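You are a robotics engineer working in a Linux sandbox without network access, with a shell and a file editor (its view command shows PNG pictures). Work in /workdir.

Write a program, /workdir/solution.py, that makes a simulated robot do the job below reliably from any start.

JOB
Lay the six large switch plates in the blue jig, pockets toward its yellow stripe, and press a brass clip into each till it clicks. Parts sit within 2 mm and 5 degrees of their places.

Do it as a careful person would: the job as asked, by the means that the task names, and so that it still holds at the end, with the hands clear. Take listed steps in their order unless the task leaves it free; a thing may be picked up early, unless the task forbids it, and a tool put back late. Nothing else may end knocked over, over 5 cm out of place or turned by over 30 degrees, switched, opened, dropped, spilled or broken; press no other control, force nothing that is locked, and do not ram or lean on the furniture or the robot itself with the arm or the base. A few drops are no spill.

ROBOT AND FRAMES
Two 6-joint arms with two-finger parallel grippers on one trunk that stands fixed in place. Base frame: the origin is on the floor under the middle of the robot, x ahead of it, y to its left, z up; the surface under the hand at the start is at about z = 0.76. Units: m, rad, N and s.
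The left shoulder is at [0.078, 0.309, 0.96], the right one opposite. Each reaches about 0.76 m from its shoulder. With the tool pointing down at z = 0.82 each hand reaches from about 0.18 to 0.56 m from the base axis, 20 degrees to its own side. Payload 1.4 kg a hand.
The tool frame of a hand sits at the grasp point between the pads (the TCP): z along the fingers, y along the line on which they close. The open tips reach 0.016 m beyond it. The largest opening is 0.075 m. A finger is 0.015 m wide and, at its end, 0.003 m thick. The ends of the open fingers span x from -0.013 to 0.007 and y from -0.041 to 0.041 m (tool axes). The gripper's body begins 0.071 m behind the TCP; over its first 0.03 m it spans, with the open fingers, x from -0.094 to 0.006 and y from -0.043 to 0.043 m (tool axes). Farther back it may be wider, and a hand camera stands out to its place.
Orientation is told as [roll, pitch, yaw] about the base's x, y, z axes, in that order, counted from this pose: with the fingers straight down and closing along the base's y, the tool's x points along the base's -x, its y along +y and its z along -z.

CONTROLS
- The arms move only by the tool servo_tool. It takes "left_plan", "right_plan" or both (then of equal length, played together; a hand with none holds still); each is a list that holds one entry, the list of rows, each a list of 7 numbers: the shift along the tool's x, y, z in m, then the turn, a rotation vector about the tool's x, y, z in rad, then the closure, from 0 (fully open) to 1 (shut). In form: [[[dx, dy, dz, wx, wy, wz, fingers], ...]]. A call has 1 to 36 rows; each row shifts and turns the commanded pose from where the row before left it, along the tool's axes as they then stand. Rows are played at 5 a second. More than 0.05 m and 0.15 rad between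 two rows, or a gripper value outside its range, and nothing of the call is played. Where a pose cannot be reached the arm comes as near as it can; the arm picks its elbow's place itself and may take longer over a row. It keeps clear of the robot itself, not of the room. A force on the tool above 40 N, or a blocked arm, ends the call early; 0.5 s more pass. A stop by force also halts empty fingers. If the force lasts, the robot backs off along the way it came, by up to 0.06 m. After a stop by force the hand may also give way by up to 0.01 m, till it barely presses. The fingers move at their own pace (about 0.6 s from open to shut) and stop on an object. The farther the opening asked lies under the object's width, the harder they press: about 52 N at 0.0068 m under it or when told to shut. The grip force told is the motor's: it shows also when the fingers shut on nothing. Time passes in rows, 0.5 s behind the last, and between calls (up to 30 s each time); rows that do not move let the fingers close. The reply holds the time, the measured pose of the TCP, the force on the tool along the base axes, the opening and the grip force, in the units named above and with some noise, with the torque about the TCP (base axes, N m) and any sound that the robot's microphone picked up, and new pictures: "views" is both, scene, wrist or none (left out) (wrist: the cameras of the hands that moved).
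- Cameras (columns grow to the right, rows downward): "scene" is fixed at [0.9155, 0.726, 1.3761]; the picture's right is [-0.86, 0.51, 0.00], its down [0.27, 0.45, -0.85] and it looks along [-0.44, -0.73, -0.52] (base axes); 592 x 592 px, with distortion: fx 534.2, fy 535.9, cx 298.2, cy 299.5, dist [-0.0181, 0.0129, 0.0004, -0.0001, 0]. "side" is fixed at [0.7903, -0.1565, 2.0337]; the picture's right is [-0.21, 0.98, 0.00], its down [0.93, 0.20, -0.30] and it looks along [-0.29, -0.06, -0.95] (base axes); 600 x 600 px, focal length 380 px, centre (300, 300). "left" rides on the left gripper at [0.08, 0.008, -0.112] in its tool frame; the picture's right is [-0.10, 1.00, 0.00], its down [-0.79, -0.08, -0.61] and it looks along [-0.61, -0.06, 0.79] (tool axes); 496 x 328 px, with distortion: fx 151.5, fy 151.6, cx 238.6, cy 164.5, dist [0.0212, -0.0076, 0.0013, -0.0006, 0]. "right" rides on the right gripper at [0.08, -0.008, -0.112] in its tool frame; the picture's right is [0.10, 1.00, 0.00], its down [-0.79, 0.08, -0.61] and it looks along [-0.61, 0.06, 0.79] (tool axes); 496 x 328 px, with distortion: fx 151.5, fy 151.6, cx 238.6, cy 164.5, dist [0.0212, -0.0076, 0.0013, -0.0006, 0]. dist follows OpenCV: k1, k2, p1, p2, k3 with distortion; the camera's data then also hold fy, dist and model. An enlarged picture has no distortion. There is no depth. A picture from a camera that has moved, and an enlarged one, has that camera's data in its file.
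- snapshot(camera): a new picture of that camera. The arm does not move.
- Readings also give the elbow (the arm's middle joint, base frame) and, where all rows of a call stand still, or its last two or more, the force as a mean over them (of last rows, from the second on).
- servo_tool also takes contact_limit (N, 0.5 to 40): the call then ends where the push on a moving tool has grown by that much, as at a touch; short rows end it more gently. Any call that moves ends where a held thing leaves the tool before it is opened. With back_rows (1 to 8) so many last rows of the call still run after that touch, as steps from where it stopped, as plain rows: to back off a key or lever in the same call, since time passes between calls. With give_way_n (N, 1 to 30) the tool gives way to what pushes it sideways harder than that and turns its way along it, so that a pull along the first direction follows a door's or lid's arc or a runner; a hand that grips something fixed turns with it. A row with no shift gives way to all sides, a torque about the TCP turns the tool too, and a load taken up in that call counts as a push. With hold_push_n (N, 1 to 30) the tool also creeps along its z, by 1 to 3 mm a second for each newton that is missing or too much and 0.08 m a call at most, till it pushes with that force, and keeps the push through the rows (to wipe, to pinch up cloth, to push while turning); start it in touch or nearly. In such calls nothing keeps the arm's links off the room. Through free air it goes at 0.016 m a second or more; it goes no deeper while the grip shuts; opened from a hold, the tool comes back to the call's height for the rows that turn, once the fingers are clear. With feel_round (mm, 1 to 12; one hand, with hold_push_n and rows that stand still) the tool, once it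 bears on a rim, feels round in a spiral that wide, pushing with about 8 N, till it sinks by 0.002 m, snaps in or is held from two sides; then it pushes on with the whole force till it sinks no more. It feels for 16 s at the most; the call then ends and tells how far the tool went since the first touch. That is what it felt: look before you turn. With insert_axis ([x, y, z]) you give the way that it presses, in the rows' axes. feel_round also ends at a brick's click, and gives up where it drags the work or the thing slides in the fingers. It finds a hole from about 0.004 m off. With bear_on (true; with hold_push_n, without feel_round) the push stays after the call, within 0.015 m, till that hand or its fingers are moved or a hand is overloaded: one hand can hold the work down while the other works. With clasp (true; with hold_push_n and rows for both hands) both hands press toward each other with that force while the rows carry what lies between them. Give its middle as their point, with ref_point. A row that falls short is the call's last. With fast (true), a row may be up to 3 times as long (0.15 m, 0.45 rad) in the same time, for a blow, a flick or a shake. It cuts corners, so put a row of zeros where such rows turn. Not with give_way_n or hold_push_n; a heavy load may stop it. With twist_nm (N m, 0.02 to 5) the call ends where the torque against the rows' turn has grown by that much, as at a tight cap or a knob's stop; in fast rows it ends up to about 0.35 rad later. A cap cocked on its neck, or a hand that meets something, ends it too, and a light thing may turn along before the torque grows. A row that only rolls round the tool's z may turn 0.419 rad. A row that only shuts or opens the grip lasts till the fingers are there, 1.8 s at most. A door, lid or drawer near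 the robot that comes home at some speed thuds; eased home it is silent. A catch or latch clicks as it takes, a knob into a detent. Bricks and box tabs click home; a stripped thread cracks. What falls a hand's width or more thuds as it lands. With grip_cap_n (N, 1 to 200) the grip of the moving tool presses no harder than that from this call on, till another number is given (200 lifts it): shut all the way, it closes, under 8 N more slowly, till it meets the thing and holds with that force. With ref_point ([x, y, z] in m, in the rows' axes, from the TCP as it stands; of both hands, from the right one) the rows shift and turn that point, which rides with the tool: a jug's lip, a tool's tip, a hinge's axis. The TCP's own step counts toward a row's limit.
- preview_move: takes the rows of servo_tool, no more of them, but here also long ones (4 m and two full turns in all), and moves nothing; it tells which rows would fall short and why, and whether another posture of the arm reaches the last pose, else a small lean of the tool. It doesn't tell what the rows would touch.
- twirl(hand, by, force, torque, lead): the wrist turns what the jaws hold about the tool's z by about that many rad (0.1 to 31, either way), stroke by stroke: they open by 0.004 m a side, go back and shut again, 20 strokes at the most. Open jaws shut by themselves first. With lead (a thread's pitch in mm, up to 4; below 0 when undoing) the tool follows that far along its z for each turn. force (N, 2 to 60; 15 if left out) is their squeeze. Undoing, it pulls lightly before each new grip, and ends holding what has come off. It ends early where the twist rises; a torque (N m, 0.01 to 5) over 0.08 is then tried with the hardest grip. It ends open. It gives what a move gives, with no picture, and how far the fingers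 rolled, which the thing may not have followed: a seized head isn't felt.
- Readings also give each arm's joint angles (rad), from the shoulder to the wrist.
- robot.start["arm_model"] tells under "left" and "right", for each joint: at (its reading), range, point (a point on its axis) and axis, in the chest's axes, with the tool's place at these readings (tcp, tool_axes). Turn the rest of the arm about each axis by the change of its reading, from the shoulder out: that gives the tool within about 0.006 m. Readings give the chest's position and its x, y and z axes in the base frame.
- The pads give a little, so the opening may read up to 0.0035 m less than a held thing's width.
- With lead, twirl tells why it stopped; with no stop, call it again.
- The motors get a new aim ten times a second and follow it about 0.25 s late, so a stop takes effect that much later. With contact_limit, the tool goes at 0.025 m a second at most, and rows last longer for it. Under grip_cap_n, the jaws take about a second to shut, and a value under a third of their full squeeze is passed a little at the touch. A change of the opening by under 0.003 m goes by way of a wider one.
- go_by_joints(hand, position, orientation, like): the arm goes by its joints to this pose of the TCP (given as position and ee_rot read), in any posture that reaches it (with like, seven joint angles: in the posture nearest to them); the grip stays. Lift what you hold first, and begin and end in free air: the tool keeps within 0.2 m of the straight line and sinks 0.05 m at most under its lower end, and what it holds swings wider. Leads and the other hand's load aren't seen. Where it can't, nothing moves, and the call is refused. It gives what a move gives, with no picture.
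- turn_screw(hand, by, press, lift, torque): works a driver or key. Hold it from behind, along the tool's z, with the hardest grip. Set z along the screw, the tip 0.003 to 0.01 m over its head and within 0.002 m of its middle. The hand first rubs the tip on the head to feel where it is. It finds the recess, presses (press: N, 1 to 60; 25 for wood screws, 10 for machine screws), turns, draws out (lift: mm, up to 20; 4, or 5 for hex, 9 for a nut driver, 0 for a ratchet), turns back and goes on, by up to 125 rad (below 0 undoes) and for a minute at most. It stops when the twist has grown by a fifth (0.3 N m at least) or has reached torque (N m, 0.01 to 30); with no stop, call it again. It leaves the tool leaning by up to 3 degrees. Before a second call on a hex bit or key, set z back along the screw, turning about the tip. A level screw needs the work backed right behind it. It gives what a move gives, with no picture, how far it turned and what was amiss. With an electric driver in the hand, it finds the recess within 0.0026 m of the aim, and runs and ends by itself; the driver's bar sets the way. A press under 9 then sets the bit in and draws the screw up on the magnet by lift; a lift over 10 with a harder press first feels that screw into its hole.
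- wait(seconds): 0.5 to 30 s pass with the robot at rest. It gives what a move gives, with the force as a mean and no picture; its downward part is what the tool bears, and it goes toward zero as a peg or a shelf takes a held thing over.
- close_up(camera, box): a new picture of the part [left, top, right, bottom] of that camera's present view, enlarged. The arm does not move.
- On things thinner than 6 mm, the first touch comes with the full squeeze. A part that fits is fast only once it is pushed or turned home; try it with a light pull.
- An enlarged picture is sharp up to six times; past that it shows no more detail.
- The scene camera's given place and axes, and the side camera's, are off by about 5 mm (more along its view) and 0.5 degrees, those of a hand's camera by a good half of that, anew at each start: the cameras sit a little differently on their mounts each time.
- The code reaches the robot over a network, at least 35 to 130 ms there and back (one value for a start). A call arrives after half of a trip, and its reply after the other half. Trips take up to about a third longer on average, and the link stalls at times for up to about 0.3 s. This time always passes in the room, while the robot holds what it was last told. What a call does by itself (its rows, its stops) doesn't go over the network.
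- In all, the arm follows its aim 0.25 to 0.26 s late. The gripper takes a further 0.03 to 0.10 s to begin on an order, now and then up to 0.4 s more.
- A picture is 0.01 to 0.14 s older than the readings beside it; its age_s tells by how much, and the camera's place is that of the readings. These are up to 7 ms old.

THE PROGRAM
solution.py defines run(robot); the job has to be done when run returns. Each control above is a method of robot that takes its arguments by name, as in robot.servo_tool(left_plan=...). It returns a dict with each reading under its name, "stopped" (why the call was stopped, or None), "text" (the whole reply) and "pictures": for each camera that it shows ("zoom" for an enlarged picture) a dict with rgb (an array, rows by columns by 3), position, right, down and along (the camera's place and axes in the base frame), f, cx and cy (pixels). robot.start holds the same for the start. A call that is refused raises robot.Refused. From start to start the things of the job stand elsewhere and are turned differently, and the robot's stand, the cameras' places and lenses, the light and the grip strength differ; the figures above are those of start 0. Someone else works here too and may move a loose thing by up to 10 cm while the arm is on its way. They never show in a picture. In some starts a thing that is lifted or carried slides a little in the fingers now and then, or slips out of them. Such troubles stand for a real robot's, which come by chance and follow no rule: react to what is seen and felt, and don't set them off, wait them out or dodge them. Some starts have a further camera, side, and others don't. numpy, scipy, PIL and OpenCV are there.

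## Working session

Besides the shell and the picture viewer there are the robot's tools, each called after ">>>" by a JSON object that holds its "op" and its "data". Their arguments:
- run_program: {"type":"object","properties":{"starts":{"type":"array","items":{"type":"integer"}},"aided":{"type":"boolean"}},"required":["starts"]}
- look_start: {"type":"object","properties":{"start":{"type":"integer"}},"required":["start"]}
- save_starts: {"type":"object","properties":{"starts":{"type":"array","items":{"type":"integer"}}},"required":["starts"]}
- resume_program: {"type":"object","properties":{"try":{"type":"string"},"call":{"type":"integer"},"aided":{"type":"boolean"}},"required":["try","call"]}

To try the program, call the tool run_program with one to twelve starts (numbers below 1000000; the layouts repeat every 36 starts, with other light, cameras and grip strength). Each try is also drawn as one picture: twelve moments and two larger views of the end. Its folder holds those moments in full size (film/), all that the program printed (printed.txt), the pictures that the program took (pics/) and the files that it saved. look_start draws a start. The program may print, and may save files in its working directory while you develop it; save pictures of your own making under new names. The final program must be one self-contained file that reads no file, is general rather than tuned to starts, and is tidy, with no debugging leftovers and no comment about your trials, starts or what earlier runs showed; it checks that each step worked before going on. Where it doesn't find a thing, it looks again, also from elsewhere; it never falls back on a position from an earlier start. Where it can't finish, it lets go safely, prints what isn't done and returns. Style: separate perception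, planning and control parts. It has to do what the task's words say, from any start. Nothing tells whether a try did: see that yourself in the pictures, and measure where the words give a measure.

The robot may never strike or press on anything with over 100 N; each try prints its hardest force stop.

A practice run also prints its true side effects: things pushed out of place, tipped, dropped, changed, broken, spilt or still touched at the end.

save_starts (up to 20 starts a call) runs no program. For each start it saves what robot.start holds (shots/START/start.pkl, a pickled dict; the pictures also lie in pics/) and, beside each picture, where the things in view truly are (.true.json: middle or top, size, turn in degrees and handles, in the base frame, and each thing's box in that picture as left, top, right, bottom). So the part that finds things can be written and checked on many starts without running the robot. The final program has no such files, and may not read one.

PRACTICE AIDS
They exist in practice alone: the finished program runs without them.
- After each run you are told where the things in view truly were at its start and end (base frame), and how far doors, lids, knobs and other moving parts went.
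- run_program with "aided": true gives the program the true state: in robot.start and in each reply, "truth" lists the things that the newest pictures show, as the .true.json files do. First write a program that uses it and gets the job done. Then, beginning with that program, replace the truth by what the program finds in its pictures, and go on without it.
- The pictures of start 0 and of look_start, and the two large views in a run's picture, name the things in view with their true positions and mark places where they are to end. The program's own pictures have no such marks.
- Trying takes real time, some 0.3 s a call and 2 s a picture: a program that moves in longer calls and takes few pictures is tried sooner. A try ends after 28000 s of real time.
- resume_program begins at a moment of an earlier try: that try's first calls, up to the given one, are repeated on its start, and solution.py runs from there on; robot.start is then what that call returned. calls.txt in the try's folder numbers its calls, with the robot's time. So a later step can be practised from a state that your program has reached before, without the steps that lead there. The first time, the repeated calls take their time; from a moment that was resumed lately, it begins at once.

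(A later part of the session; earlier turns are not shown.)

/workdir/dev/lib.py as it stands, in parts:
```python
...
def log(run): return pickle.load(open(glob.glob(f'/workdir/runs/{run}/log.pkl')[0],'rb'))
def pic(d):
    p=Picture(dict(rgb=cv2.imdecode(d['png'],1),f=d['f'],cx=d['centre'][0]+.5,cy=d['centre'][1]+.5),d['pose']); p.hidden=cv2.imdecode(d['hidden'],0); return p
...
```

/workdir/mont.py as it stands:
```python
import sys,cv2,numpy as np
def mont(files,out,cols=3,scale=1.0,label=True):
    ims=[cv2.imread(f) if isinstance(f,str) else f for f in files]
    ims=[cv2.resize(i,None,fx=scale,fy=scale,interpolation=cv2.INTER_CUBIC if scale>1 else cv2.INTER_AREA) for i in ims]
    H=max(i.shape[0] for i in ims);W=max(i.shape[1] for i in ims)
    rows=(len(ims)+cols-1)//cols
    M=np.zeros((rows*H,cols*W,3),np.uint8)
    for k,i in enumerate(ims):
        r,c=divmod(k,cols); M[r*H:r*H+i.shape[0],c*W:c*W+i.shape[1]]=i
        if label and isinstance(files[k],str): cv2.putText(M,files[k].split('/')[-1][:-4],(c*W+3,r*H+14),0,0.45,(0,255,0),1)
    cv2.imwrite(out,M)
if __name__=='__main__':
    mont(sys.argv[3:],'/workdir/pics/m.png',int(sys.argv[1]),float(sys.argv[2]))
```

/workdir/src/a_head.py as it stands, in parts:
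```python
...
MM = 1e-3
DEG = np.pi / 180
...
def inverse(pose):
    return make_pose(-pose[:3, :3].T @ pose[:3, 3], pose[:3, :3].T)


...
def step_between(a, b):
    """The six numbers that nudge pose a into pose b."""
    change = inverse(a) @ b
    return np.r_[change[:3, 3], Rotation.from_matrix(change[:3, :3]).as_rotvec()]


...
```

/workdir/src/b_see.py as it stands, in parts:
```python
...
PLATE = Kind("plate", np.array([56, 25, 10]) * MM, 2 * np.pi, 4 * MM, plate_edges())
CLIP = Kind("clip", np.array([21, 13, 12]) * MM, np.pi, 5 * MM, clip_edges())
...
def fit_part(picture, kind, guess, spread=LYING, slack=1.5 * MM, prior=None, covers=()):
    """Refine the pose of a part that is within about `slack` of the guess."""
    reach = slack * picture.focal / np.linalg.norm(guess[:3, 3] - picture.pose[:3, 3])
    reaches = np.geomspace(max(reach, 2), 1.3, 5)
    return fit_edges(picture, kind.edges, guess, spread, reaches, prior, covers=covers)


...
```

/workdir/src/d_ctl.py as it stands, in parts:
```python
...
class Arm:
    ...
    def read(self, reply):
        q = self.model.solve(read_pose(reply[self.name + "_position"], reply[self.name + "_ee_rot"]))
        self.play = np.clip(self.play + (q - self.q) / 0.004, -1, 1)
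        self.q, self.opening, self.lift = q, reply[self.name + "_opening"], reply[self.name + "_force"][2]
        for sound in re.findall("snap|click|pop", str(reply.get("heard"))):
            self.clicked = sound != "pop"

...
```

View /workdir/pics/m.png

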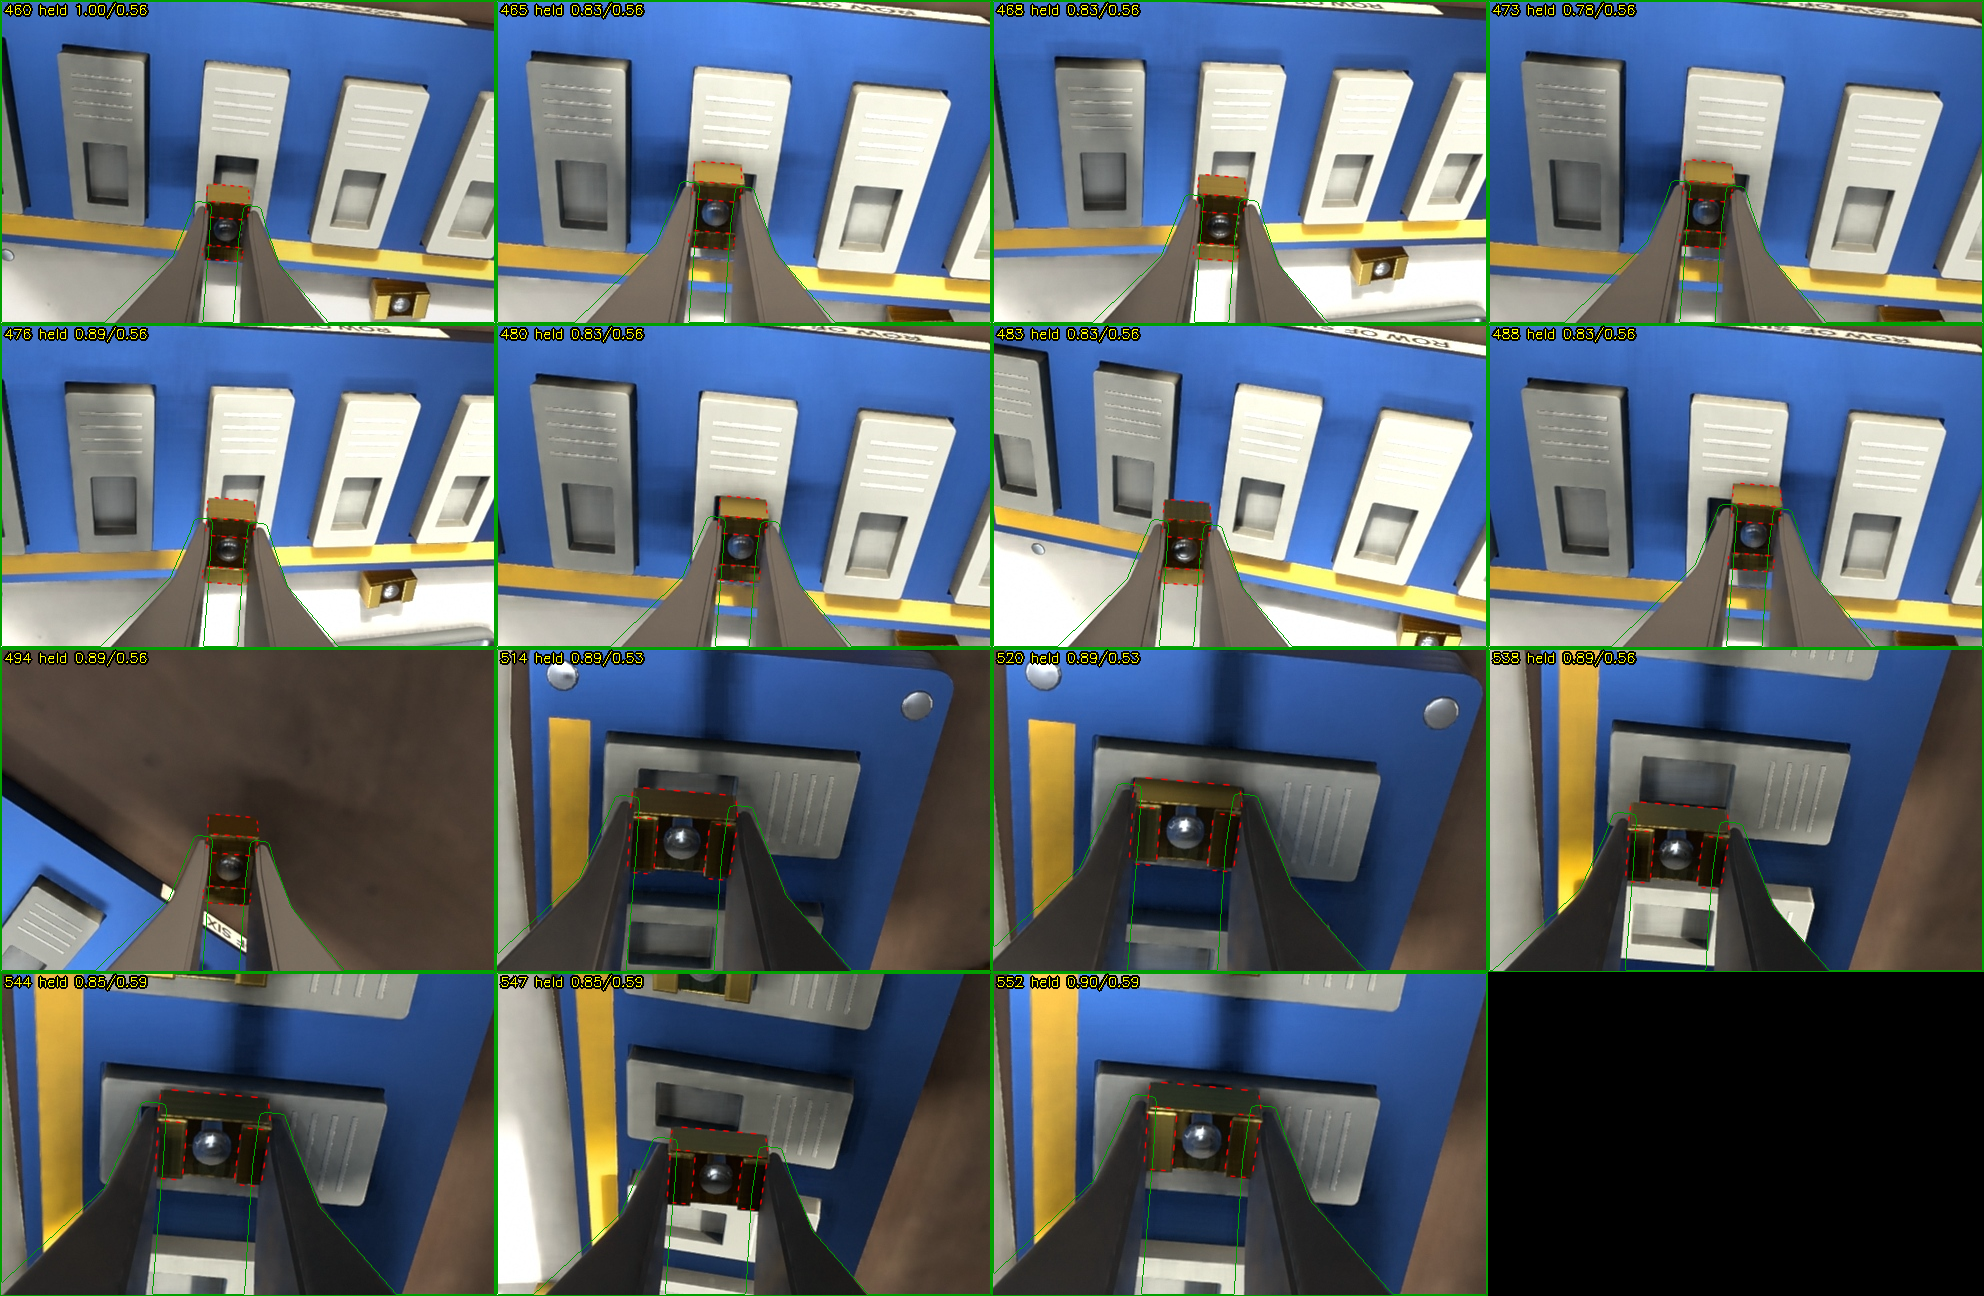

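```bash
cd /workdir && cat > /tmp/held.py <<'E'
exec(open('/workdir/dev/lib.py').read())
import os
K={'plate':PLATE,'clip':CLIP}
out=[]
for run in sorted(os.listdir('runs')):
    if run[:3] not in('015','016','017'): continue
    try: L=log(run)
    except Exception: continue
    first=None
    for e in L:
        if e['tag']=='move': first=None; mv=e
        if e['tag']=='hover': hov=e
        if e['tag']=='held' and 'tool' in e:
            if first is None: first=inverse(e['tool'])@e['was']; n=0; out.append(dict(run=run,move=mv,held=first,pics=[],hover=hov))
            out[-1]['pics'].append(e)
pickle.dump(out,open('/tmp/heldset.pkl','wb')); print(len(out),sum(len(o['pics']) for o in out))
for i,o in enumerate(out):
    kind=K[o['move']['kind']]; q=o['move']['grasp'][0]; axis=1-q%2
    s=[]
    for e in o['pics']:
        p=pic(e['picture']); g=e['tool']@o['held']
        spread=np.array([2*MM,2*MM,.3*MM,.01,.01,.01]); spread[axis]=.4*MM; spread[3+axis]=.03
        f=fit_part(p,kind,g,spread,1.5*MM); d=step_between(g,f.pose)
        s.append((f.score,d[1-axis]*1e3,d[2]*1e3,d[3+axis]*1e3))
    s=np.array(s); o['s']=s
    if s[:,0].min()<0.62 or np.ptp(s[:,1])>0.8 or abs(s[:,1]).max()>1.8: print(i,o['run'][1:],o['pics'][0]['call'],kind.name,'q',q,'t%.0f'%(o['move']['grasp'][1]/DEG),' '.join('%.2f(%.1f)'%tuple(r[:2]) for r in s))
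pickle.dump(out,open('/tmp/heldset.pkl','wb'))
E
python3 /tmp/held.py
```

```text
101 505
2 17_start0 262 plate q 3 t18 0.46(1.8)
4 17_start0 313 plate q 0 t21 0.81(-0.8) 0.91(0.8) 0.62(1.1) 0.78(1.6) 0.66(1.7) 0.69(1.0)
6 17_start0 397 clip q 0 t0 0.75(0.2) 0.47(0.1) 0.59(-0.1) 0.68(-0.6)
7 17_start0 427 clip q 0 t6 0.59(-0.6) 0.54(-0.4) 0.61(-0.6) 0.65(-0.5) 0.56(-0.6) 0.59(0.2) 0.59(-0.7) 0.66(-0.6)
8 17_start0 506 clip q 0 t9 0.67(-0.1) 0.61(0.5) 0.69(-0.1) 0.50(-0.0) 0.69(-0.1) 0.56(0.4) 0.56(-0.2) 0.56(0.4) 0.44(0.5)
15 17_start1 276 plate q 1 t18 0.58(-1.4) 0.83(-1.4) 0.72(-1.0) 0.68(-1.0) 0.68(-0.9) 0.66(-0.9) 0.64(-0.8) 0.77(-0.9)
16 17_start1 320 clip q 2 t0 1.00(1.8) 0.56(1.0) 0.83(1.9) 0.83(1.2) 0.89(1.9) 0.78(2.0) 0.83(1.9) 0.89(1.8) 0.94(1.8)
18 17_start1 408 clip q 0 t0 0.72(-0.7) 0.56(-1.2) 0.67(-0.8) 0.67(-0.9) 0.67(-0.8) 0.78(-0.6)
19 17_start1 444 clip q 0 t0 0.86(-0.1) 0.79(-0.3) 0.31(0.7)
25 17_start14 281 plate q 1 t15 0.74(-3.2) 0.44(2.0)
26 17_start14 310 plate q 1 t30 0.37(-3.2)
28 17_start14 356 clip q 2 t0 0.42(-0.4) 0.67(1.9) 0.78(1.6) 0.54(0.6) 0.83(1.6) 0.83(1.8) 0.67(1.6) 0.83(1.8) 0.58(-0.2)
29 17_start14 408 clip q 2 t0 0.75(-0.8) 0.58(-0.7) 0.92(-0.9) 0.83(-0.9) 0.92(-0.9) 0.83(-0.9) 0.64(-0.7) 0.92(-0.8) 0.83(-1.0)
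30 17_start14 460 clip q 0 t0 0.47(-0.8) 0.78(-0.6) 0.61(-1.1) 0.82(-0.6) 0.71(-0.5) 0.78(-0.5) 0.53(-0.5) 0.71(-0.6) 0.76(-0.4)
33 17_start14 598 clip q 1 t0 0.61(0.2) 0.72(0.8)
34 17_start14 624 clip q 3 t0 0.39(0.3) 0.59(1.2) 0.77(2.7)
40 17_start2 290 plate q 2 t33 0.71(-2.4)
42 17_start2 362 plate q 0 t0 0.91(1.8) 0.82(1.9)
45 17_start2 454 plate q 1 t0 0.47(-0.8) 1.00(2.7) 0.90(2.6) 0.90(2.6) 0.90(2.6) 0.95(3.0) 0.93(2.6) 0.51(-0.6) 0.90(1.9)
47 17_start2 533 clip q 2 t12 0.72(-0.2) 0.83(-0.3) 0.67(-0.4) 0.61(-0.3) 0.78(-0.4) 0.89(-0.1) 0.78(-0.2) 0.72(-0.3) 0.67(-0.5)
49 17_start2 604 clip q 2 t18 0.50(0.7) 0.88(0.9) 0.69(0.9) 0.69(1.1) 0.62(0.9) 0.50(0.1) 0.71(1.1) 0.69(1.2) 0.56(1.0)
56 17_start25 353 clip q 2 t0 0.89(1.4) 0.83(1.6) 0.72(1.6) 0.78(1.7) 0.89(1.6) 0.72(1.9) 0.94(1.6) 0.94(1.7) 0.83(1.6)
60 17_start25 526 clip q 0 t0 0.69(0.3) 0.69(0.3) 0.67(0.1) 0.53(0.0)
64 17_start30 211 plate q 3 t0 0.81(1.8) 0.81(2.0) 0.81(1.9) 0.81(1.9)
66 17_start30 333 clip q 0 t0 0.69(-1.7) 0.88(-1.8) 0.75(-1.8) 0.69(-1.9) 0.75(-1.8) 0.94(-1.8) 0.81(-1.8) 0.88(-1.8) 0.75(-1.8)
67 17_start30 393 clip q 2 t0 0.89(1.8) 0.56(1.2)
69 17_start30 442 clip q 0 t15 0.71(-1.2) 0.78(-1.7) 0.72(-1.2) 0.89(-1.6) 0.78(-1.2) 0.89(-1.5) 0.71(-0.3) 0.72(-1.6) 0.62(-0.1)
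71 17_start30 538 clip q 2 t15 0.69(-1.1) 0.94(-0.9) 0.56(-0.8) 0.80(-0.8) 0.76(-0.6) 0.81(-0.7) 0.65(-0.7) 0.69(-0.8) 0.62(-0.9)
79 17_start7 326 plate q 1 t21 0.55(-3.2) 0.66(-3.3) 0.46(-1.6) 0.63(-3.1) 0.53(-1.6) 0.65(-3.0) 0.53(-1.7) 0.54(-0.9) 0.50(-2.1)
81 17_start7 410 plate q 1 t21 0.67(-0.0) 0.65(-0.1) 0.63(0.0) 0.52(0.0) 0.72(-0.2) 0.68(-0.4)
84 17_start7 618 clip q 3 t18 0.80(-1.8) 0.85(-0.8) 0.56(0.8) 0.55(0.6)
88 17_start8 203 plate q 0 t9 0.64(-1.7) 0.76(-1.8) 0.82(-1.7) 0.78(0.8) 0.82(-1.7) 0.80(-0.8) 0.79(-1.7) 0.82(-1.0) 0.82(-1.7)
93 17_start8 378 plate q 2 t15 0.82(2.1)
96 17_start8 451 clip q 0 t0 0.89(-0.8) 0.78(-0.9) 0.72(-0.9) 0.56(-1.2) 0.78(-1.0) 0.61(-1.0)
97 17_start8 486 clip q 0 t15 0.78(-1.3) 0.78(-1.1) 0.67(-0.7) 0.72(-1.1) 0.83(-0.8) 0.78(-1.1) 0.56(-0.6) 0.83(-1.2) 0.72(0.3)
99 17_start8 588 clip q 3 t6 0.70(1.6) 0.64(1.4) 0.70(1.4) 0.65(1.6) 0.65(1.4) 0.70(1.6) 0.70(1.4) 0.60(1.6) 0.70(1.4)
100 17_start8 636 clip q 2 t0 0.86(0.1) 0.50(-0.0) 0.86(0.2) 0.86(0.2) 0.86(0.2) 0.86(0.3) 0.67(0.6) 0.79(0.2) 0.86(0.3)
```

```bash
cd /workdir && cat > /tmp/ins.py <<'E'
exec(open('/workdir/dev/lib.py').read())
def f(v,n=1): return '['+' '.join(f'{x:.{n}f}' for x in np.ravel(v))+']'
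for run in sys.argv[1:]:
    print('\n'+run,end=' ')
    for e in log(run):
        t=e['tag']
        if t=='move':
            g=e['grasp']; first=None; mv=e
            if e['slot'] is not None: print(f"\n {e['call']} {e['kind'][0]}{e['arm'][0]} q{g[0]} t{g[1]/DEG:.0f} s{e['slot']}",end=' ')
        if t=='held':
            if first is None: first=inverse(e['tool'])@e['was']
            d=step_between(first,inverse(e['tool'])@e['fit']['pose'])
        if t=='inserted': print(('!' if abs(d[2])>1.2e-3 or abs(d[3:]).max()>.06 else '')+f(e['off'][:3],0)+('c' if e['clicked'] else ''),end=' ')
        if t=='inspect': print('insp%.2f'%e['fit']['score'],end=' ')
        if t=='setback' and 'no longer' not in e['text']: print('X:'+e['text'][-24:],end=' ')
E
python3 /tmp/ins.py 017_start{0,1,2,7,8,25,30}
```

```text
017_start0 
 122 pr q0 t0 s3 [1 -1 5] [-1 -0 2] insp0.91 
 149 pr q0 t0 s1 X: is now the measured one 
 161 pr q0 t0 s0 [-1 -0 2] insp0.91 
 180 pr q0 t0 s1 X:d not close on the plate 
 194 pr q0 t18 s4 X: is now the measured one 
 209 pr q1 t0 s4 X: is now the measured one 
 236 pr q0 t0 s1 X:te is not under the hand 
 270 pr q0 t0 s1 [-1 -0 2] insp1.00 
 297 pr q0 t21 s4 X:te is not under the hand 
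 305 pr q0 t21 s4 [3 -0 6] ![5 -0 2] ![-0 -0 1] insp0.99 
 360 pr q1 t0 s2 [0 0 3] [-0 0 0] insp0.78 
 388 cl q0 t0 s4 ![2 1 2] ![3 1 3]c insp0.88 
 418 cl q0 t6 s3 [1 0 6] [1 0 6] ![5 0 -1] X:oes not go into its seat 
 498 cl q0 t9 s3 ![-7 4 4] ![-4 4 0] ![5 5 1] ![5 5 1] X:oes not go into its seat 
 574 cr q3 t21 s1 
017_start1 
 123 pr q0 t0 s0 [-1 -0 2] insp0.91 
 142 pr q0 t9 s1 [0 -0 5] [-2 0 3] [-1 -0 2] insp0.93 
 195 pl q3 t0 s3 [-0 0 1] insp0.88 
 228 pl q0 t0 s5 [-1 0 1] insp0.91 X:te is not under the hand 
 268 pr q1 t18 s2 ![-3 -5 2] ![-0 3 2] ![3 -1 2] ![1 1 2] insp0.80 
 312 cl q2 t0 s3 [1 -2 3] ![-4 -2 -3] ![5 7 5] ![-1 2 2] X:oes not go into its seat 
 359 cl q0 t0 s5 ![2 1 1] ![-1 7 4] ![1 -2 2] [-0 -1 1] insp0.78 
 399 cl q0 t0 s3 [-1 2 3] ![-2 4 3] ![1 -0 2] insp0.81 
 435 cl q0 t0 s2 ![1 1 1] X:rm stopped: out of reach 
017_start2 
 120 pr q0 t0 s0 [1 -0 4] [-1 -0 2] insp0.91 
 144 pr q0 t0 s1 [-1 -0 1] insp0.91 
 172 pr q1 t15 s5 [-1 -4 4] [-1 -0 3] ![1 1 -0] insp0.76 
 209 pr q1 t15 s2 ![-1 -4 3] ![-3 -5 3] ![6 -4 3] ![0 -2 -1] X:oes not go into its seat 
 263 pr q0 t0 s3 [-1 -0 2] insp0.85 
 301 pr q3 t0 s2 [-2 -6 4] ![-3 -4 5] ![1 -1 5] ![3 -1 2] X:oes not go into its seat 
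 353 pr q0 t0 s2 [-0 -0 1] insp0.87 
 393 pr q0 t6 s4 [-2 -0 3] [-1 -1 5] [-1 -0 4] [-1 -0 3] X:oes not go into its seat 
 444 pr q1 t0 s4 [-1 -7 4] ![-1 -1 4] [4 -3 5] ![0 4 -3] X:oes not go into its seat 
 506 pr q0 t3 s4 [-0 -0 1] insp0.89 
 526 cr q2 t12 s0 ![4 6 2] ![4 4 2] ![6 -9 2] ![5 -8 3] X:oes not go into its seat 
 575 cr q1 t0 s0 ![-1 -0 -0] insp0.93 
 597 cl q2 t18 s4 ![1 -5 4] ![2 -5 2] ![-6 -8 2] ![-5 -5 1] X:oes not go into its seat 
 647 cr q0 t0 s1 [-1 -6 2] [-2 -4 2] 
017_start7 
 126 pr q0 t0 s1 [-1 -1 2] insp0.91 
 143 pr q1 t0 s0 [-0 -1 1] insp0.86 
 161 pr q1 t0 s2 ![-0 -3 3] ![-0 0 3] ![0 -4 -0] ![0 -2 -0] X:oes not go into its seat 
 209 pr q0 t0 s2 [-0 -0 3] insp0.91 
 226 pr q1 t21 s3 ![-1 -4 2] ![-1 -6 2] ![7 -6 2] ![5 -3 2] X:oes not go into its seat 
 277 pl q0 t3 s5 [-1 4 4] [-1 0 2] insp0.91 
 306 pr q1 t21 s4 X:d not close on the plate 
 318 pr q1 t21 s4 ![-1 -4 2] ![-1 -3 2] ![6 -4 2] ![0 2 1] X:oes not go into its seat 
 367 pr q0 t6 s3 [-1 -2 5] [-1 -1 4] [-0 -0 1] insp0.91 
 401 pr q1 t21 s4 ![1 -3 3] ![1 -1 3] ![0 1 1] insp0.78 X:does not sit in its seat 
 521 cl q2 t6 s5 ![6 -5 4] ![2 -6 3] ![4 3 3] ![-7 1 -7] X:oes not go into its seat 
 574 cl q1 t0 s5 ![1 0 1] insp0.79 
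 610 cl q3 t18 s3 [-1 1 4] [-1 0 3] insp0.79 
 640 cl q2 t21 s2 ![6 -7 0] ![3 -6 2] 
017_start8 
 121 pr q0 t0 s1 [-1 -1 2] insp0.91 
 138 pr q0 t0 s0 [2 -0 5] [-1 -0 3] ![-1 -0 2] insp1.00 
 194 pr q0 t9 s3 ![1 -0 5] ![-2 -0 3] ![1 1 4] ![1 1 4] X:oes not go into its seat 
 245 pl q0 t0 s5 [-0 0 2] insp0.91 
 266 pr q0 t15 s3 [-1 -0 3] [-2 -3 6] [0 0 1] insp0.93 
 297 pr q1 t21 s4 ![-1 -2 2] ![-2 -3 2] ![8 -5 2] ![6 -5 2] X:oes not go into its seat 
 349 pl q0 t0 s4 [-1 1 2] insp0.91 
 386 pr q1 t0 s2 [-0 -1 2] insp0.82 
 408 cl q0 t0 s5 ![2 1 2] ![3 1 2] ![1 -1 0] insp0.84 
 442 cl q0 t0 s4 [1 2 7] ![3 1 -1] ![5 0 -4]c insp0.84 
 477 cl q0 t15 s2 ![-4 6 2] ![-5 5 3] ![5 7 2] ![5 6 2] X:oes not go into its seat 
 530 cr q0 t0 s1 [-1 -5 4] [-3 -5 4] ![4 -1 -3] ![5 -6 1] X:oes not go into its seat 
 580 cr q3 t6 s0 ![4 5 3] ![4 8 3] ![-5 8 3] ![-4 7 3] X:oes not go into its seat 
 628 cr q2 t0 s0 ![-4 1 -2] ![5 6 3] ![8 -4 2] ![7 -6 0] X:oes not go into its seat 
 679 cr q1 t0 s0 
017_start25 
 122 pr q0 t0 s1 X:te is not under the hand 
 130 pr q1 t0 s2 [-0 -1 2] insp0.88 
 159 pr q0 t0 s1 [-1 -0 3] insp0.91 
 178 pr q1 t0 s3 ![0 1 2] insp0.87 
 196 pr q0 t6 s4 [0 -0 5] [-2 -0 3] [-1 -0 2] insp0.93 
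 228 pr q1 t0 s0 [-0 -1 2] insp0.91 
 247 pr q0 t21 s5 X:te is not under the hand 
 259 pr q0 t21 s5 X:te is not under the hand 
 271 pr q0 t21 s5 X:te is not under the hand 
 283 pr q0 t21 s5 X:d not close on the plate 
 299 pr q0 t21 s5 X:te is not under the hand 
 311 pr q0 t21 s5 X:te is not under the hand 
 323 pr q0 t21 s5 X:te is not under the hand 
 335 pr q0 t21 s5 X:te is not under the hand 
 345 cl q2 t0 s4 [1 -4 4] [1 -5 5] [-3 -0 2] ![-6 -2 4] X:oes not go into its seat 
 395 cr q0 t0 s2 [-3 -5 3] ![4 -1 -3] ![3 -7 4] ![1 -1 3] insp0.88 
 439 cl q0 t0 s4 ![1 1 5] ![-3 3 3] ![6 7 3] ![7 4 3] X:oes not go into its seat 
 492 cr q0 t0 s3 [0 -1 3] insp0.81 
 519 cl q0 t0 s4 ![2 2 2] X:rm stopped: out of reach 
017_start30 
 122 pr q0 t0 s2 [1 -1 5] [-1 -0 2] insp0.91 
 148 pr q0 t0 s1 ![3 -1 4] ![-1 -0 2] insp0.91 
 175 pr q0 t9 s4 ![2 -1 5] ![-1 -0 1] insp0.91 
 200 pr q3 t0 s0 [2 1 5] [-1 1 2] insp0.84 
 230 pr q1 t21 s5 ![-1 -6 1] ![-1 -3 2] ![9 -4 2] ![8 -5 2] X:oes not go into its seat 
 284 pl q0 t0 s5 X:te is not under the hand 
 323 cr q0 t0 s0 ![0 -5 2] ![4 -6 -1] ![-4 6 1] ![-5 5 1] X:oes not go into its seat 
 385 cl q2 t0 s4 [1 -1 3] insp0.78 
 409 cr q1 t0 s0 [-1 -0 2] insp0.82 
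 434 cl q0 t15 s2 ![-3 6 3] ![-3 6 2] ![6 6 2] ![6 5 2] X:oes not go into its seat 
 491 cr q0 t0 s1 ![-2 -5 2] ![-4 -4 5] ![-1 1 2] insp0.78 
 530 cl q2 t15 s2 ![3 -4 3] ![-8 -0 -4] ![-6 -5 -0] ![-6 -5 2] X:oes not go into its seat 
 591 cr q0 t0 s2 [1 -1 2] insp0.78 
```

```bash
cd /workdir && grep -n "feel_round\|hold_push" -r src src_v1 dev runs/*/solution.py runs/*/*.py 2>/dev/null | cut -c1-220 | head -20; grep -c "feel_round" runs/*/calls.txt | grep -v ":0"; ls runs/013_start14; cat src/x3.py src/x4.py | cut -c1-200
```

```text
src/x2.py:48:                    r = arm.play_rows([], 3, hold_push_n=8, feel_round=4, insert_axis=[float(v) for v in arm.pose[:3, :3].T @ (0, 0, -1)]); txt = r['text'].split('\nt:')[0][:0] + ' '.join(l for l in r['text'
src/x2.py:66:                r = arm.play_rows([], 6, hold_push_n=push, **({'feel_round': 4} if push == 8 else {}))
src_v1/x2.py:48:                    r = arm.play_rows([], 3, hold_push_n=8, feel_round=4, insert_axis=[float(v) for v in arm.pose[:3, :3].T @ (0, 0, -1)]); txt = r['text'].split('\nt:')[0][:0] + ' '.join(l for l in r['te
src_v1/x2.py:66:                r = arm.play_rows([], 6, hold_push_n=push, **({'feel_round': 4} if push == 8 else {}))
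runs/011_start14/solution.py:1161:                    r = arm.play_rows([], 3, hold_push_n=8, feel_round=4, insert_axis=[float(v) for v in arm.pose[:3, :3].T @ (0, 0, -1)]); txt = r['text'].split('\nt:')[0][:0] + ' '.joi
runs/011_start14/solution.py:1179:                r = arm.play_rows([], 6, hold_push_n=push, **({'feel_round': 4} if push == 8 else {}))
runs/011_start25/solution.py:1161:                    r = arm.play_rows([], 3, hold_push_n=8, feel_round=4, insert_axis=[float(v) for v in arm.pose[:3, :3].T @ (0, 0, -1)]); txt = r['text'].split('\nt:')[0][:0] + ' '.joi
runs/011_start25/solution.py:1179:                r = arm.play_rows([], 6, hold_push_n=push, **({'feel_round': 4} if push == 8 else {}))
runs/011_start30/solution.py:1161:                    r = arm.play_rows([], 3, hold_push_n=8, feel_round=4, insert_axis=[float(v) for v in arm.pose[:3, :3].T @ (0, 0, -1)]); txt = r['text'].split('\nt:')[0][:0] + ' '.joi
runs/011_start30/solution.py:1179:                r = arm.play_rows([], 6, hold_push_n=push, **({'feel_round': 4} if push == 8 else {}))
runs/012_start14/solution.py:1165:                    r = arm.play_rows([], 3, hold_push_n=8, feel_round=4, insert_axis=[float(v) for v in arm.pose[:3, :3].T @ (0, 0, -1)]); txt = r['text'].split('\nt:')[0][:0] + ' '.joi
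runs/012_start14/solution.py:1183:                r = arm.play_rows([], 6, hold_push_n=push, **({'feel_round': 4} if push == 8 else {}))
runs/012_start25/solution.py:1165:                    r = arm.play_rows([], 3, hold_push_n=8, feel_round=4, insert_axis=[float(v) for v in arm.pose[:3, :3].T @ (0, 0, -1)]); txt = r['text'].split('\nt:')[0][:0] + ' '.joi
runs/012_start25/solution.py:1183:                r = arm.play_rows([], 6, hold_push_n=push, **({'feel_round': 4} if push == 8 else {}))
runs/012_start30/solution.py:1165:                    r = arm.play_rows([], 3, hold_push_n=8, feel_round=4, insert_axis=[float(v) for v in arm.pose[:3, :3].T @ (0, 0, -1)]); txt = r['text'].split('\nt:')[0][:0] + ' '.joi
runs/012_start30/solution.py:1183:                r = arm.play_rows([], 6, hold_push_n=push, **({'feel_round': 4} if push == 8 else {}))
runs/011_start14/solution.py:1161:                    r = arm.play_rows([], 3, hold_push_n=8, feel_round=4, insert_axis=[float(v) for v in arm.pose[:3, :3].T @ (0, 0, -1)]); txt = r['text'].split('\nt:')[0][:0] + ' '.joi
runs/011_start14/solution.py:1179:                r = arm.play_rows([], 6, hold_push_n=push, **({'feel_round': 4} if push == 8 else {}))
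runs/011_start25/solution.py:1161:                    r = arm.play_rows([], 3, hold_push_n=8, feel_round=4, insert_axis=[float(v) for v in arm.pose[:3, :3].T @ (0, 0, -1)]); txt = r['text'].split('\nt:')[0][:0] + ' '.joi
runs/011_start25/solution.py:1179:                r = arm.play_rows([], 6, hold_push_n=push, **({'feel_round': 4} if push == 8 else {}))
calls.txt
film
film.png
log.pkl
pics
printed.txt
solution.py
def resync(arm, t):
    r = arm.robot.go_by_joints(hand=arm.name, position=t[:3, 3].tolist(), orientation=Rotation.from_matrix(t[:3, :3] @ POINTING_DOWN).as_euler('xyz').tolist()); arm.read(r); arm.aim = t
    return r
def body(robot):
    b = Bench(robot); arm = b.arms[1]; m = arm.model; rng = np.random.default_rng(1)
    for rad in (0.36, 0.46, 0.52, 0.56, 0.62):
        for k in range(4):
            br = rng.uniform(-0.4, 0.5); p = m.base * (1, 1, 0) + rot_z(br) @ (rad, 0, 0.83); yaw = br + rng.uniform(-0.5, 0.5)
            T = next(T for T in (make_pose(p, hand_rotation(yaw, t)) for t in TILTS) if reaches(m, T))
            b.fly(arm, plan_lift(m, backed_off(T, HOVER), 0.025)); q0 = arm.q; t0 = STATE['t']; a = arm.aim
            r = resync(arm, a); q1 = arm.q
            DBG('sync', q0=q0, q1=q1, aim=m.solve(a)); dt = STATE['t'] - t0
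            arm.travel(backed_off(T, HOVER), step=0.012); e0 = arm.miss(arm.pose, backed_off(T, HOVER))[:3] * 1e3
            arm.travel(T, step=0.006); e1 = arm.miss(arm.pose, T)[:3] * 1e3; n = STATE['calls']
            s = arm.settle(T, np.array([1.5, 1.5, 0.8, 20, 20, 20]) * 1e-3, 5)
            print(rad, 'q2 %.2f dt %.1f' % (arm.q[2], dt), ((q1 - q0) * 1e3).round(0), e0.round(1), e1.round(1), STATE['calls'] - n, '%.1f' % s)
    print(r['text'][:60])
run = guarded(body)
def shifted(pose, trim):
    return make_pose(pose[:3,3]+trim[:3], Rotation.from_rotvec(trim[3:]).as_matrix() @ pose[:3,:3])
def body(robot):
    b = Bench(robot); arm = b.arms[1]; m = arm.model; rng = np.random.default_rng(int(abs(arm.q).sum()*1e4))
    for q2 in (-0.3, -0.55, -0.75, -0.95):
        for k in range(8):
            br = rng.uniform(-0.3, 0.6); yaw = br + rng.uniform(-0.7, 0.7); tilt=rng.uniform(0,0.4) if q2>-0.8 else rng.uniform(0.4,0.8)
            for rad in np.arange(0.3,0.8,0.001):
                T=make_pose(m.base * (1, 1, 0) + rot_z(br) @ (rad, 0, 0.84), hand_rotation(yaw, tilt))
                if m.motors(T)[2]<q2: break
            v=k%4
            H=backed_off(T,HOVER)
            if v>=2: H=make_pose(rot_z(br)@(-0.012,0,0.016))@T
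            b.fly(arm, plan_lift(m, H, 0.025))
            trim=np.zeros(6); hist=[]
            for it in range(4):
                arm.travel(shifted(H,trim), step=0.012, rest=0)
                arm.travel(shifted(T,trim), step=(0.005,0.012)[v%2])
                e=arm.miss(arm.pose,T); hist.append(e); trim[:3]+=e[:3]*0.8
            DBG('res',q2=q2,variant=v,hist=np.array(hist),tilt=tilt)
run = guarded(body)
```

```bash
cd /workdir && cat src/x2.py | cut -c1-330; cat runs/011_start14/printed.txt runs/012_start25/printed.txt runs/013_start14/printed.txt | cut -c1-260 | head -70
```

```text
def resync(arm, pose):
    t = arm.model.nominal(arm.model.motors(pose))
    r = arm.robot.go_by_joints(hand=arm.name, position=t[:3, 3].tolist(), orientation=Rotation.from_matrix(t[:3, :3] @ POINTING_DOWN).as_euler('xyz').tolist()); arm.read(r); arm.aim = t
def body(robot):
    job = Job(robot); arm = job.arms[1]; job.calibrate(arm); m = arm.model
    print([round(float(abs(x).max()), 1) for x in job.calibration.misses(m, job.jig)])
    for t in STATE['truth']:
        if 'large' in t['name'] or 'brass' in t['name']:
            job.loose.append(Part(PLATE if 'large' in t['name'] else CLIP, make_pose((*t['centre'][:2], TABLE_Z), rot_z(t['yaw'] * DEG))))
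    rng = np.random.default_rng(0)
    seat = job.jig @ slot_pose(0)
    for kind in (PLATE, CLIP):
        opts = [(c + distance(p.pose, seat), i, p, g) for i, p in enumerate(job.loose) if p.kind is kind for c, g in plan_grasps(m, p, job.obstacles(p)) if reaches(m, seat @ g.hold)]
        if not opts: print('none'); return
        c, _, part, grasp = min(opts, key=lambda o: o[:2]); print(kind.name, 'q', grasp.quarter, 'tilt %.2f ahead %.3f' % (grasp.tilt, grasp.ahead), part.pose[:2, 3])
        found = job.sight(arm, kind, part.pose)
        if abs(wrapped(yaw_of(found) - yaw_of(part.pose))) > 2: found = found @ make_pose(rotation=rot_z(np.pi))
        part.pose = found
        held = job.pick(arm, part, grasp); job.loose.remove(part)
        arm.travel(*plan_carry(m, arm.pose, seat @ inverse(held), 0.024))
        def measure():
            nonlocal held, seat
            pic = arm.look(carry(seat, kind.corners), 0.035 if kind is PLATE else 0.02)
            held = job.view_held(arm, grasp, held, pic)
            cover = [carry(arm.pose @ held, kind.corners)]
            if kind is PLATE:
                fit = fit_edges(pic, jig_edges(SLOTS), job.jig, [1.5 * MM] * 3 + [0.005] * 3, (4, 2.5, 1.5, 1.2), covers=cover); seat = fit.pose @ slot_pose(0)
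                DBG('jig', picture=pic, fit=fit, edges=jig_edges(SLOTS))
            else:
                fit = fit_part(pic, PLATE, job.jig @ slot_pose(0), [1.5 * MM] * 3 + [0.005, 0.005, 0.015], covers=cover); seat = fit.pose @ CLIP_IN_PLATE
                DBG('hover', picture=pic, fit=fit, kind=PLATE)
            return step_between(seat, arm.pose @ held) * 1e3
        def depth(): return step_between(seat, arm.pose @ held)[2] * 1e3
        D = kind.seat_depth; out = []
        for trial in range(12):
            method = ('straight', 'tilt', 'feel')[trial % 3]
            def tool(x=0, y=0, z=0, rx=0, ry=0): return nudged(seat, (x, y, z, rx, ry, 0)) @ inverse(held)
            try:
                arm.travel(tool(z=D + 0.005), step=0.008); measure()
                off = np.zeros(2) if method == 'straight' else rng.choice([-1, 1], 2) * rng.uniform(0.8, 2, 2) * MM
                n = STATE['calls']
                if method == 'straight':
                    arm.settle(tool(z=D + 0.003), np.array([0.4, 0.4, 1.2, 12, 12, 5]) * 1e-3, 8); e0 = measure()
                    arm.travel(tool(z=-0.001), step=0.002); txt = ''
                elif method == 'feel':
                    arm.settle(tool(*off, z=D + 0.002), np.array([0.7, 0.7, 1.2, 12, 12, 6]) * 1e-3, 3); e0 = step_between(seat, arm.pose @ held) * 1e3
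                    r = arm.play_rows([], 3, hold_push_n=8, feel_round=4, insert_axis=[float(v) for v in arm.pose[:3, :3].T @ (0, 0, -1)]); txt = r['text'].split('\nt:')[0][:0] + ' '.join(l for l in r['text'].split('\n') if not l.startswith(('left', 'right', 'chest', 't:')))
                else:
                    rx, ry = (0.11, -0.055) if kind is PLATE else (0.14, -0.10)
                    hx, hy = kind.size[:2] / 2; lowc = np.array([-hx, -hy, 0])
                    def tl(x, y, z, s):
                        P = nudged(seat, (0, 0, 0, rx * s, ry * s, 0)); P[:3, 3] += carry(seat, lowc + (x + off[0], y + off[1], z)) - carry(P, lowc); return P @ inverse(held)
                    arm.travel(tl(3 * MM, 3 * MM, D + 2 * MM, 1), step=0.006); e0 = np.r_[off * 1e3, 0, 0, 0, 0]
                    arm.travel(tl(3 * MM, 3 * MM, D - 3.5 * MM, 1), tl(-4 * MM, -4 * MM, D - 3.5 * MM, 1), tl(-4 * MM, -4 * MM, D - 3.5 * MM, 0.5), tl(-4 * MM, -4 * MM, D - 4 * MM, 0), tl(-1 * MM, -1 * MM, -1 * MM, 0), step=0.002); txt = ''
                f = LOG[-1]['r'][arm.name + '_force']; snd = [l for l in LOG[-1]['r']['text'].split('\n') if 'sound' in l or 'click' in l]
                d = depth(); e1 = measure()
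                print(method[:2], STATE['calls'] - n, e0[[0, 1, 5]].round(1), '-> %.1f' % d, e1.round(1), np.round(f), snd or '', txt[:150])
                if snd: break
                arm.travel(raised(arm.pose, 0.009), step=0.004)
                if method == 'feel': resync(arm, raised(arm.pose, 0.004))
            except Setback as e: print(method, e); resync(arm, raised(arm.pose, 0.01))
        if not snd:
            arm.travel(tool(z=D + 0.005), step=0.008); measure(); arm.settle(tool(z=D + 0.002), np.array([0.4, 0.4, 1.2, 12, 12, 5]) * 1e-3, 8)
            for push in ((8,) if kind is PLATE else (8, 14, 20, 26, 30)):
                r = arm.play_rows([], 6, hold_push_n=push, **({'feel_round': 4} if push == 8 else {}))
                print(push, '%.1f' % depth(), r[arm.name + '_force'], [l[:150] for l in r['text'].split('\n') if not l.startswith(('left', 'right', 'chest', 't:'))])
        arm.set_opening(grasp.width + 0.007); arm.aim = m.nominal(arm.q); arm.travel(raised(arm.pose, 0.025), step=0.006); resync(arm, raised(arm.pose, 0.02))
        pic = arm.look(carry(seat, PLATE.corners), 0.02); fit = fit_part(pic, kind, seat); DBG('hover', picture=pic, fit=fit, kind=kind); print('left at', (step_between(seat, fit.pose) * 1e3).round(1), '%.2f' % fit.score)
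        seat = job.jig @ slot_pose(0) @ CLIP_IN_PLATE
run = guarded(body)
[4.6, 2.2, 2.0, 1.7, 0.6, 1.2, 0.8, 1.4, 0.7, 1.3]
plate q 0 tilt 0.00 ahead 0.000 [ 0.506 -0.2  ]
Traceback (most recent call last):
  File "solution.py", line 1108, in run
    try: body(Proxy(robot))
         ~~~~^^^^^^^^^^^^^^
  File "solution.py", line 1131, in body
    if abs(wrapped(yaw_of(found) - yaw_of(part.pose))) > 2: found = found @ make_pose(rotation=rot_z(np.pi))
                   ~~~~~~^^^^^^^
  File "solution.py", line 78, in yaw_of
    return np.arctan2(pose[1, 0], pose[0, 0])
                      ~~~~^^^^^^
TypeError: 'NoneType' object is not subscriptable

t 53 calls 25 cpu 5
[1.9, 1.4, 1.3, 0.9, 4.4, 1.4, 1.4, 1.4, 0.7, 0.4]
plate q 0 tilt 0.00 ahead 0.000 [ 0.43  -0.322]
st 11 [0.2 0.1 0.5] -> 2.5 [-0.2 -0.   2.9  3.1  2.4  0.5] [3. 1. 3.]  
ti 3 [1.1 0.8 0. ] -> 3.4 [-0.5 -0.4  2.7  6.5  2.   1.2] [-3. -1.  3.]  
fe 3 [-1.8 -1.8  2.2] -> 1.8 [-0.  -0.3  2.9  8.1  9.8  6.8] [-3. -1.  9.]  the right tool went since the first touch: [0.0001, 0.0, 0.0]
st 10 [-0.2  0.8  0.4] -> 3.4 [-0.4 -0.4  3.   5.8 -4.3 -1.1] [ 2. -1.  6.]  
ti 3 [1.7 1.5 0. ] -> 2.9 [-0.4 -0.4  2.8  5.4 -1.4  1. ] [-3. -1.  2.]  
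fe 5 [1.7 0.  2.5] -> 3.8 [ 4.3  1.6  4.5 22.7  9.5  6.1] [ 0.  0. 10.]  the right tool went since the first touch: [0.0006, -0.0002, -0.0003]
st 5 [-0.5 -0.1  3.2] -> 3.9 [ 1.   0.4  3.8  3.6 -6.1  4.6] [-0.  0.  5.]  
ti 3 [-0.8  1.7  0. ] -> 3.2 [ -0.3  -0.4   2.6   6.6 -12.3   0.5] [-3. -1.  2.]  
fe 5 [ 2.6 -1.2 -1.6] -> 2.0 [  8.4   0.2   3.7  19.8 -64.9  -2.2] [ 1. -1.  9.]  the right tool went since the first touch: [0.0003, -0.0004, 0.0002]
st 6 [-0.2  0.7  1.3] -> 2.6 [-0.5 -0.4  3.2  2.7 -0.1 -2.7] [ 0. -0.  4.]  
ti 3 [-1.3 -0.8  0. ] -> 3.6 [ -0.3  -0.4   2.8  18.  -21.    0.8] [-3. -2.  3.]  
fe 4 [-1.1 -1.5 -0.6] -> 2.9 [  3.    0.1   3.3  10.  -27.2  17.3] [-0.  1. 10.]  the right tool went since the first touch: [0.0006, 0.0001, -0.0003]
8 2.3 [2.5, 0.0, 9.5] ['the right tool went since the first touch: [0.0013, -0.0005, -0.001]']
left at [-0.4  0.2  0.   0.3  1.6 14.5] 0.00
clip q 0 tilt 0.00 ahead 0.000 [ 0.503 -0.107]
st 11 [-1.6 -0.7  1.9] -> 2.9 [ -0.7  -0.2   2.6  -4.5 -10.8   3.5] [2. 1. 5.]  
ti 3 [-1.3  2.   0. ] -> 3.6 [-5.3 -3.1  3.6 -5.9 26.8 -0.2] [-2. -1.  3.]  
fe 3 [ 1.6  1.2 -1.9] -> 2.5 [ 0.8  1.   2.9 16.3 16.7 -9. ] [-1. -1.  8.]  the right tool went since the first touch: [-0.0001, -0.0002, -0.0001]
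st 5 [-1.2 -0.1  1. ] -> 3.4 [ 0.9  0.6  3.5  3.3  2.2 -2.3] [-2. -0.  2.]  
ti 3 [1.3 1.  0. ] -> 1.4 [-2.9 -3.6  2.  -6.4  5.6 10.6] [-3. -2.  2.]  
fe 5 [ 1.2  0.7 -1.6] -> 0.6 [  7.3   3.9   1.5  57.1 -34.   -9.5] [2. 1. 9.]  the right tool went since the first touch: [0.0006, -0.0005, -0.0003]
st 11 [-1.   0.6 -2.9] -> 2.2 [-1.8 -0.2  2.3 -2.3 15.2 -0.6] [-3. -0.  2.]  
ti 3 [-1.9 -1.9  0. ] -> 2.9 [-5.8 -6.2  2.  -4.  26.4 -4.6] [-2. -1.  4.]  
fe 5 [ 1.7 -1.4 -2.8] -> 1.8 [  2.3  -0.2   1.8  22.7 -14.2  -6. ] [2. 0. 8.]  the right tool went since the first touch: [0.0001, -0.0002, 0.0001]
st 5 [-0.6 -0.3  0.2] -> 2.9 [ -1.3  -1.8   2.4  -1.7 -10.3  -0.2] [0. 0. 6.]  
ti 3 [1.2 1.3 0. ] -> 2.6 [-0.9 -3.8  2.4  2.7 10.2  1.6] [-2. -2.  2.]  
fe 4 [-1.4  1.7  0.3] -> 2.0 [-0.2  2.3  1.8 17.3  5.7 -5.1] [ 2.  1. 10.]  the right tool went since the first touch: [0.0005, -0.0004, -0.0003]
8 0.4 [-0.4, -1.3, 7.7] ['the right tool went since the first touch: [-0.0001, -0.001, -0.0001]']
14 0.0 [-1.3, -1.3, 13.0] []
20 -0.2 [-3.4, -1.4, 18.4] []
26 -0.2 [-2.1, -1.4, 23.4] []
30 -0.7 [-2.7, -1.6, 28.1] []
left at [ 1.8 -0.4 -0.   0.1 -0.3 80.6] 0.11
t 471 calls 273 cpu 13
Setback: the right arm stopped: stopped in row 13 (right hand): the held thing left the tool; the commanded pose is now the measured one.
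Setback: the fingers do not get down beside the plate.
Setback: the fingers do not get down beside the plate.
Setback: the fingers do not get down beside the plate.
Setback: the right arm stopped: stopped in row 2 (right hand): the force on the tool passed its limit at 40 N (the readings are from after the stop); the commanded pose is now the measured one.
Setback: the fingers do not get down beside the plate.
Setback: the clip did not click.
Setback: the clip did not click.
Setback: the fingers do not get down beside the clip.
Setback: the clip did not click.
Setback: the clip did not click.
Setback: the clip did not click.
Setback: the fingers do not get down beside the clip.
Setback: the clip does not go into its seat.
{'plate': [0, 1, 2, 3, 4, 5], 'clip': []}
t 2255 calls 1325 cpu 397
```

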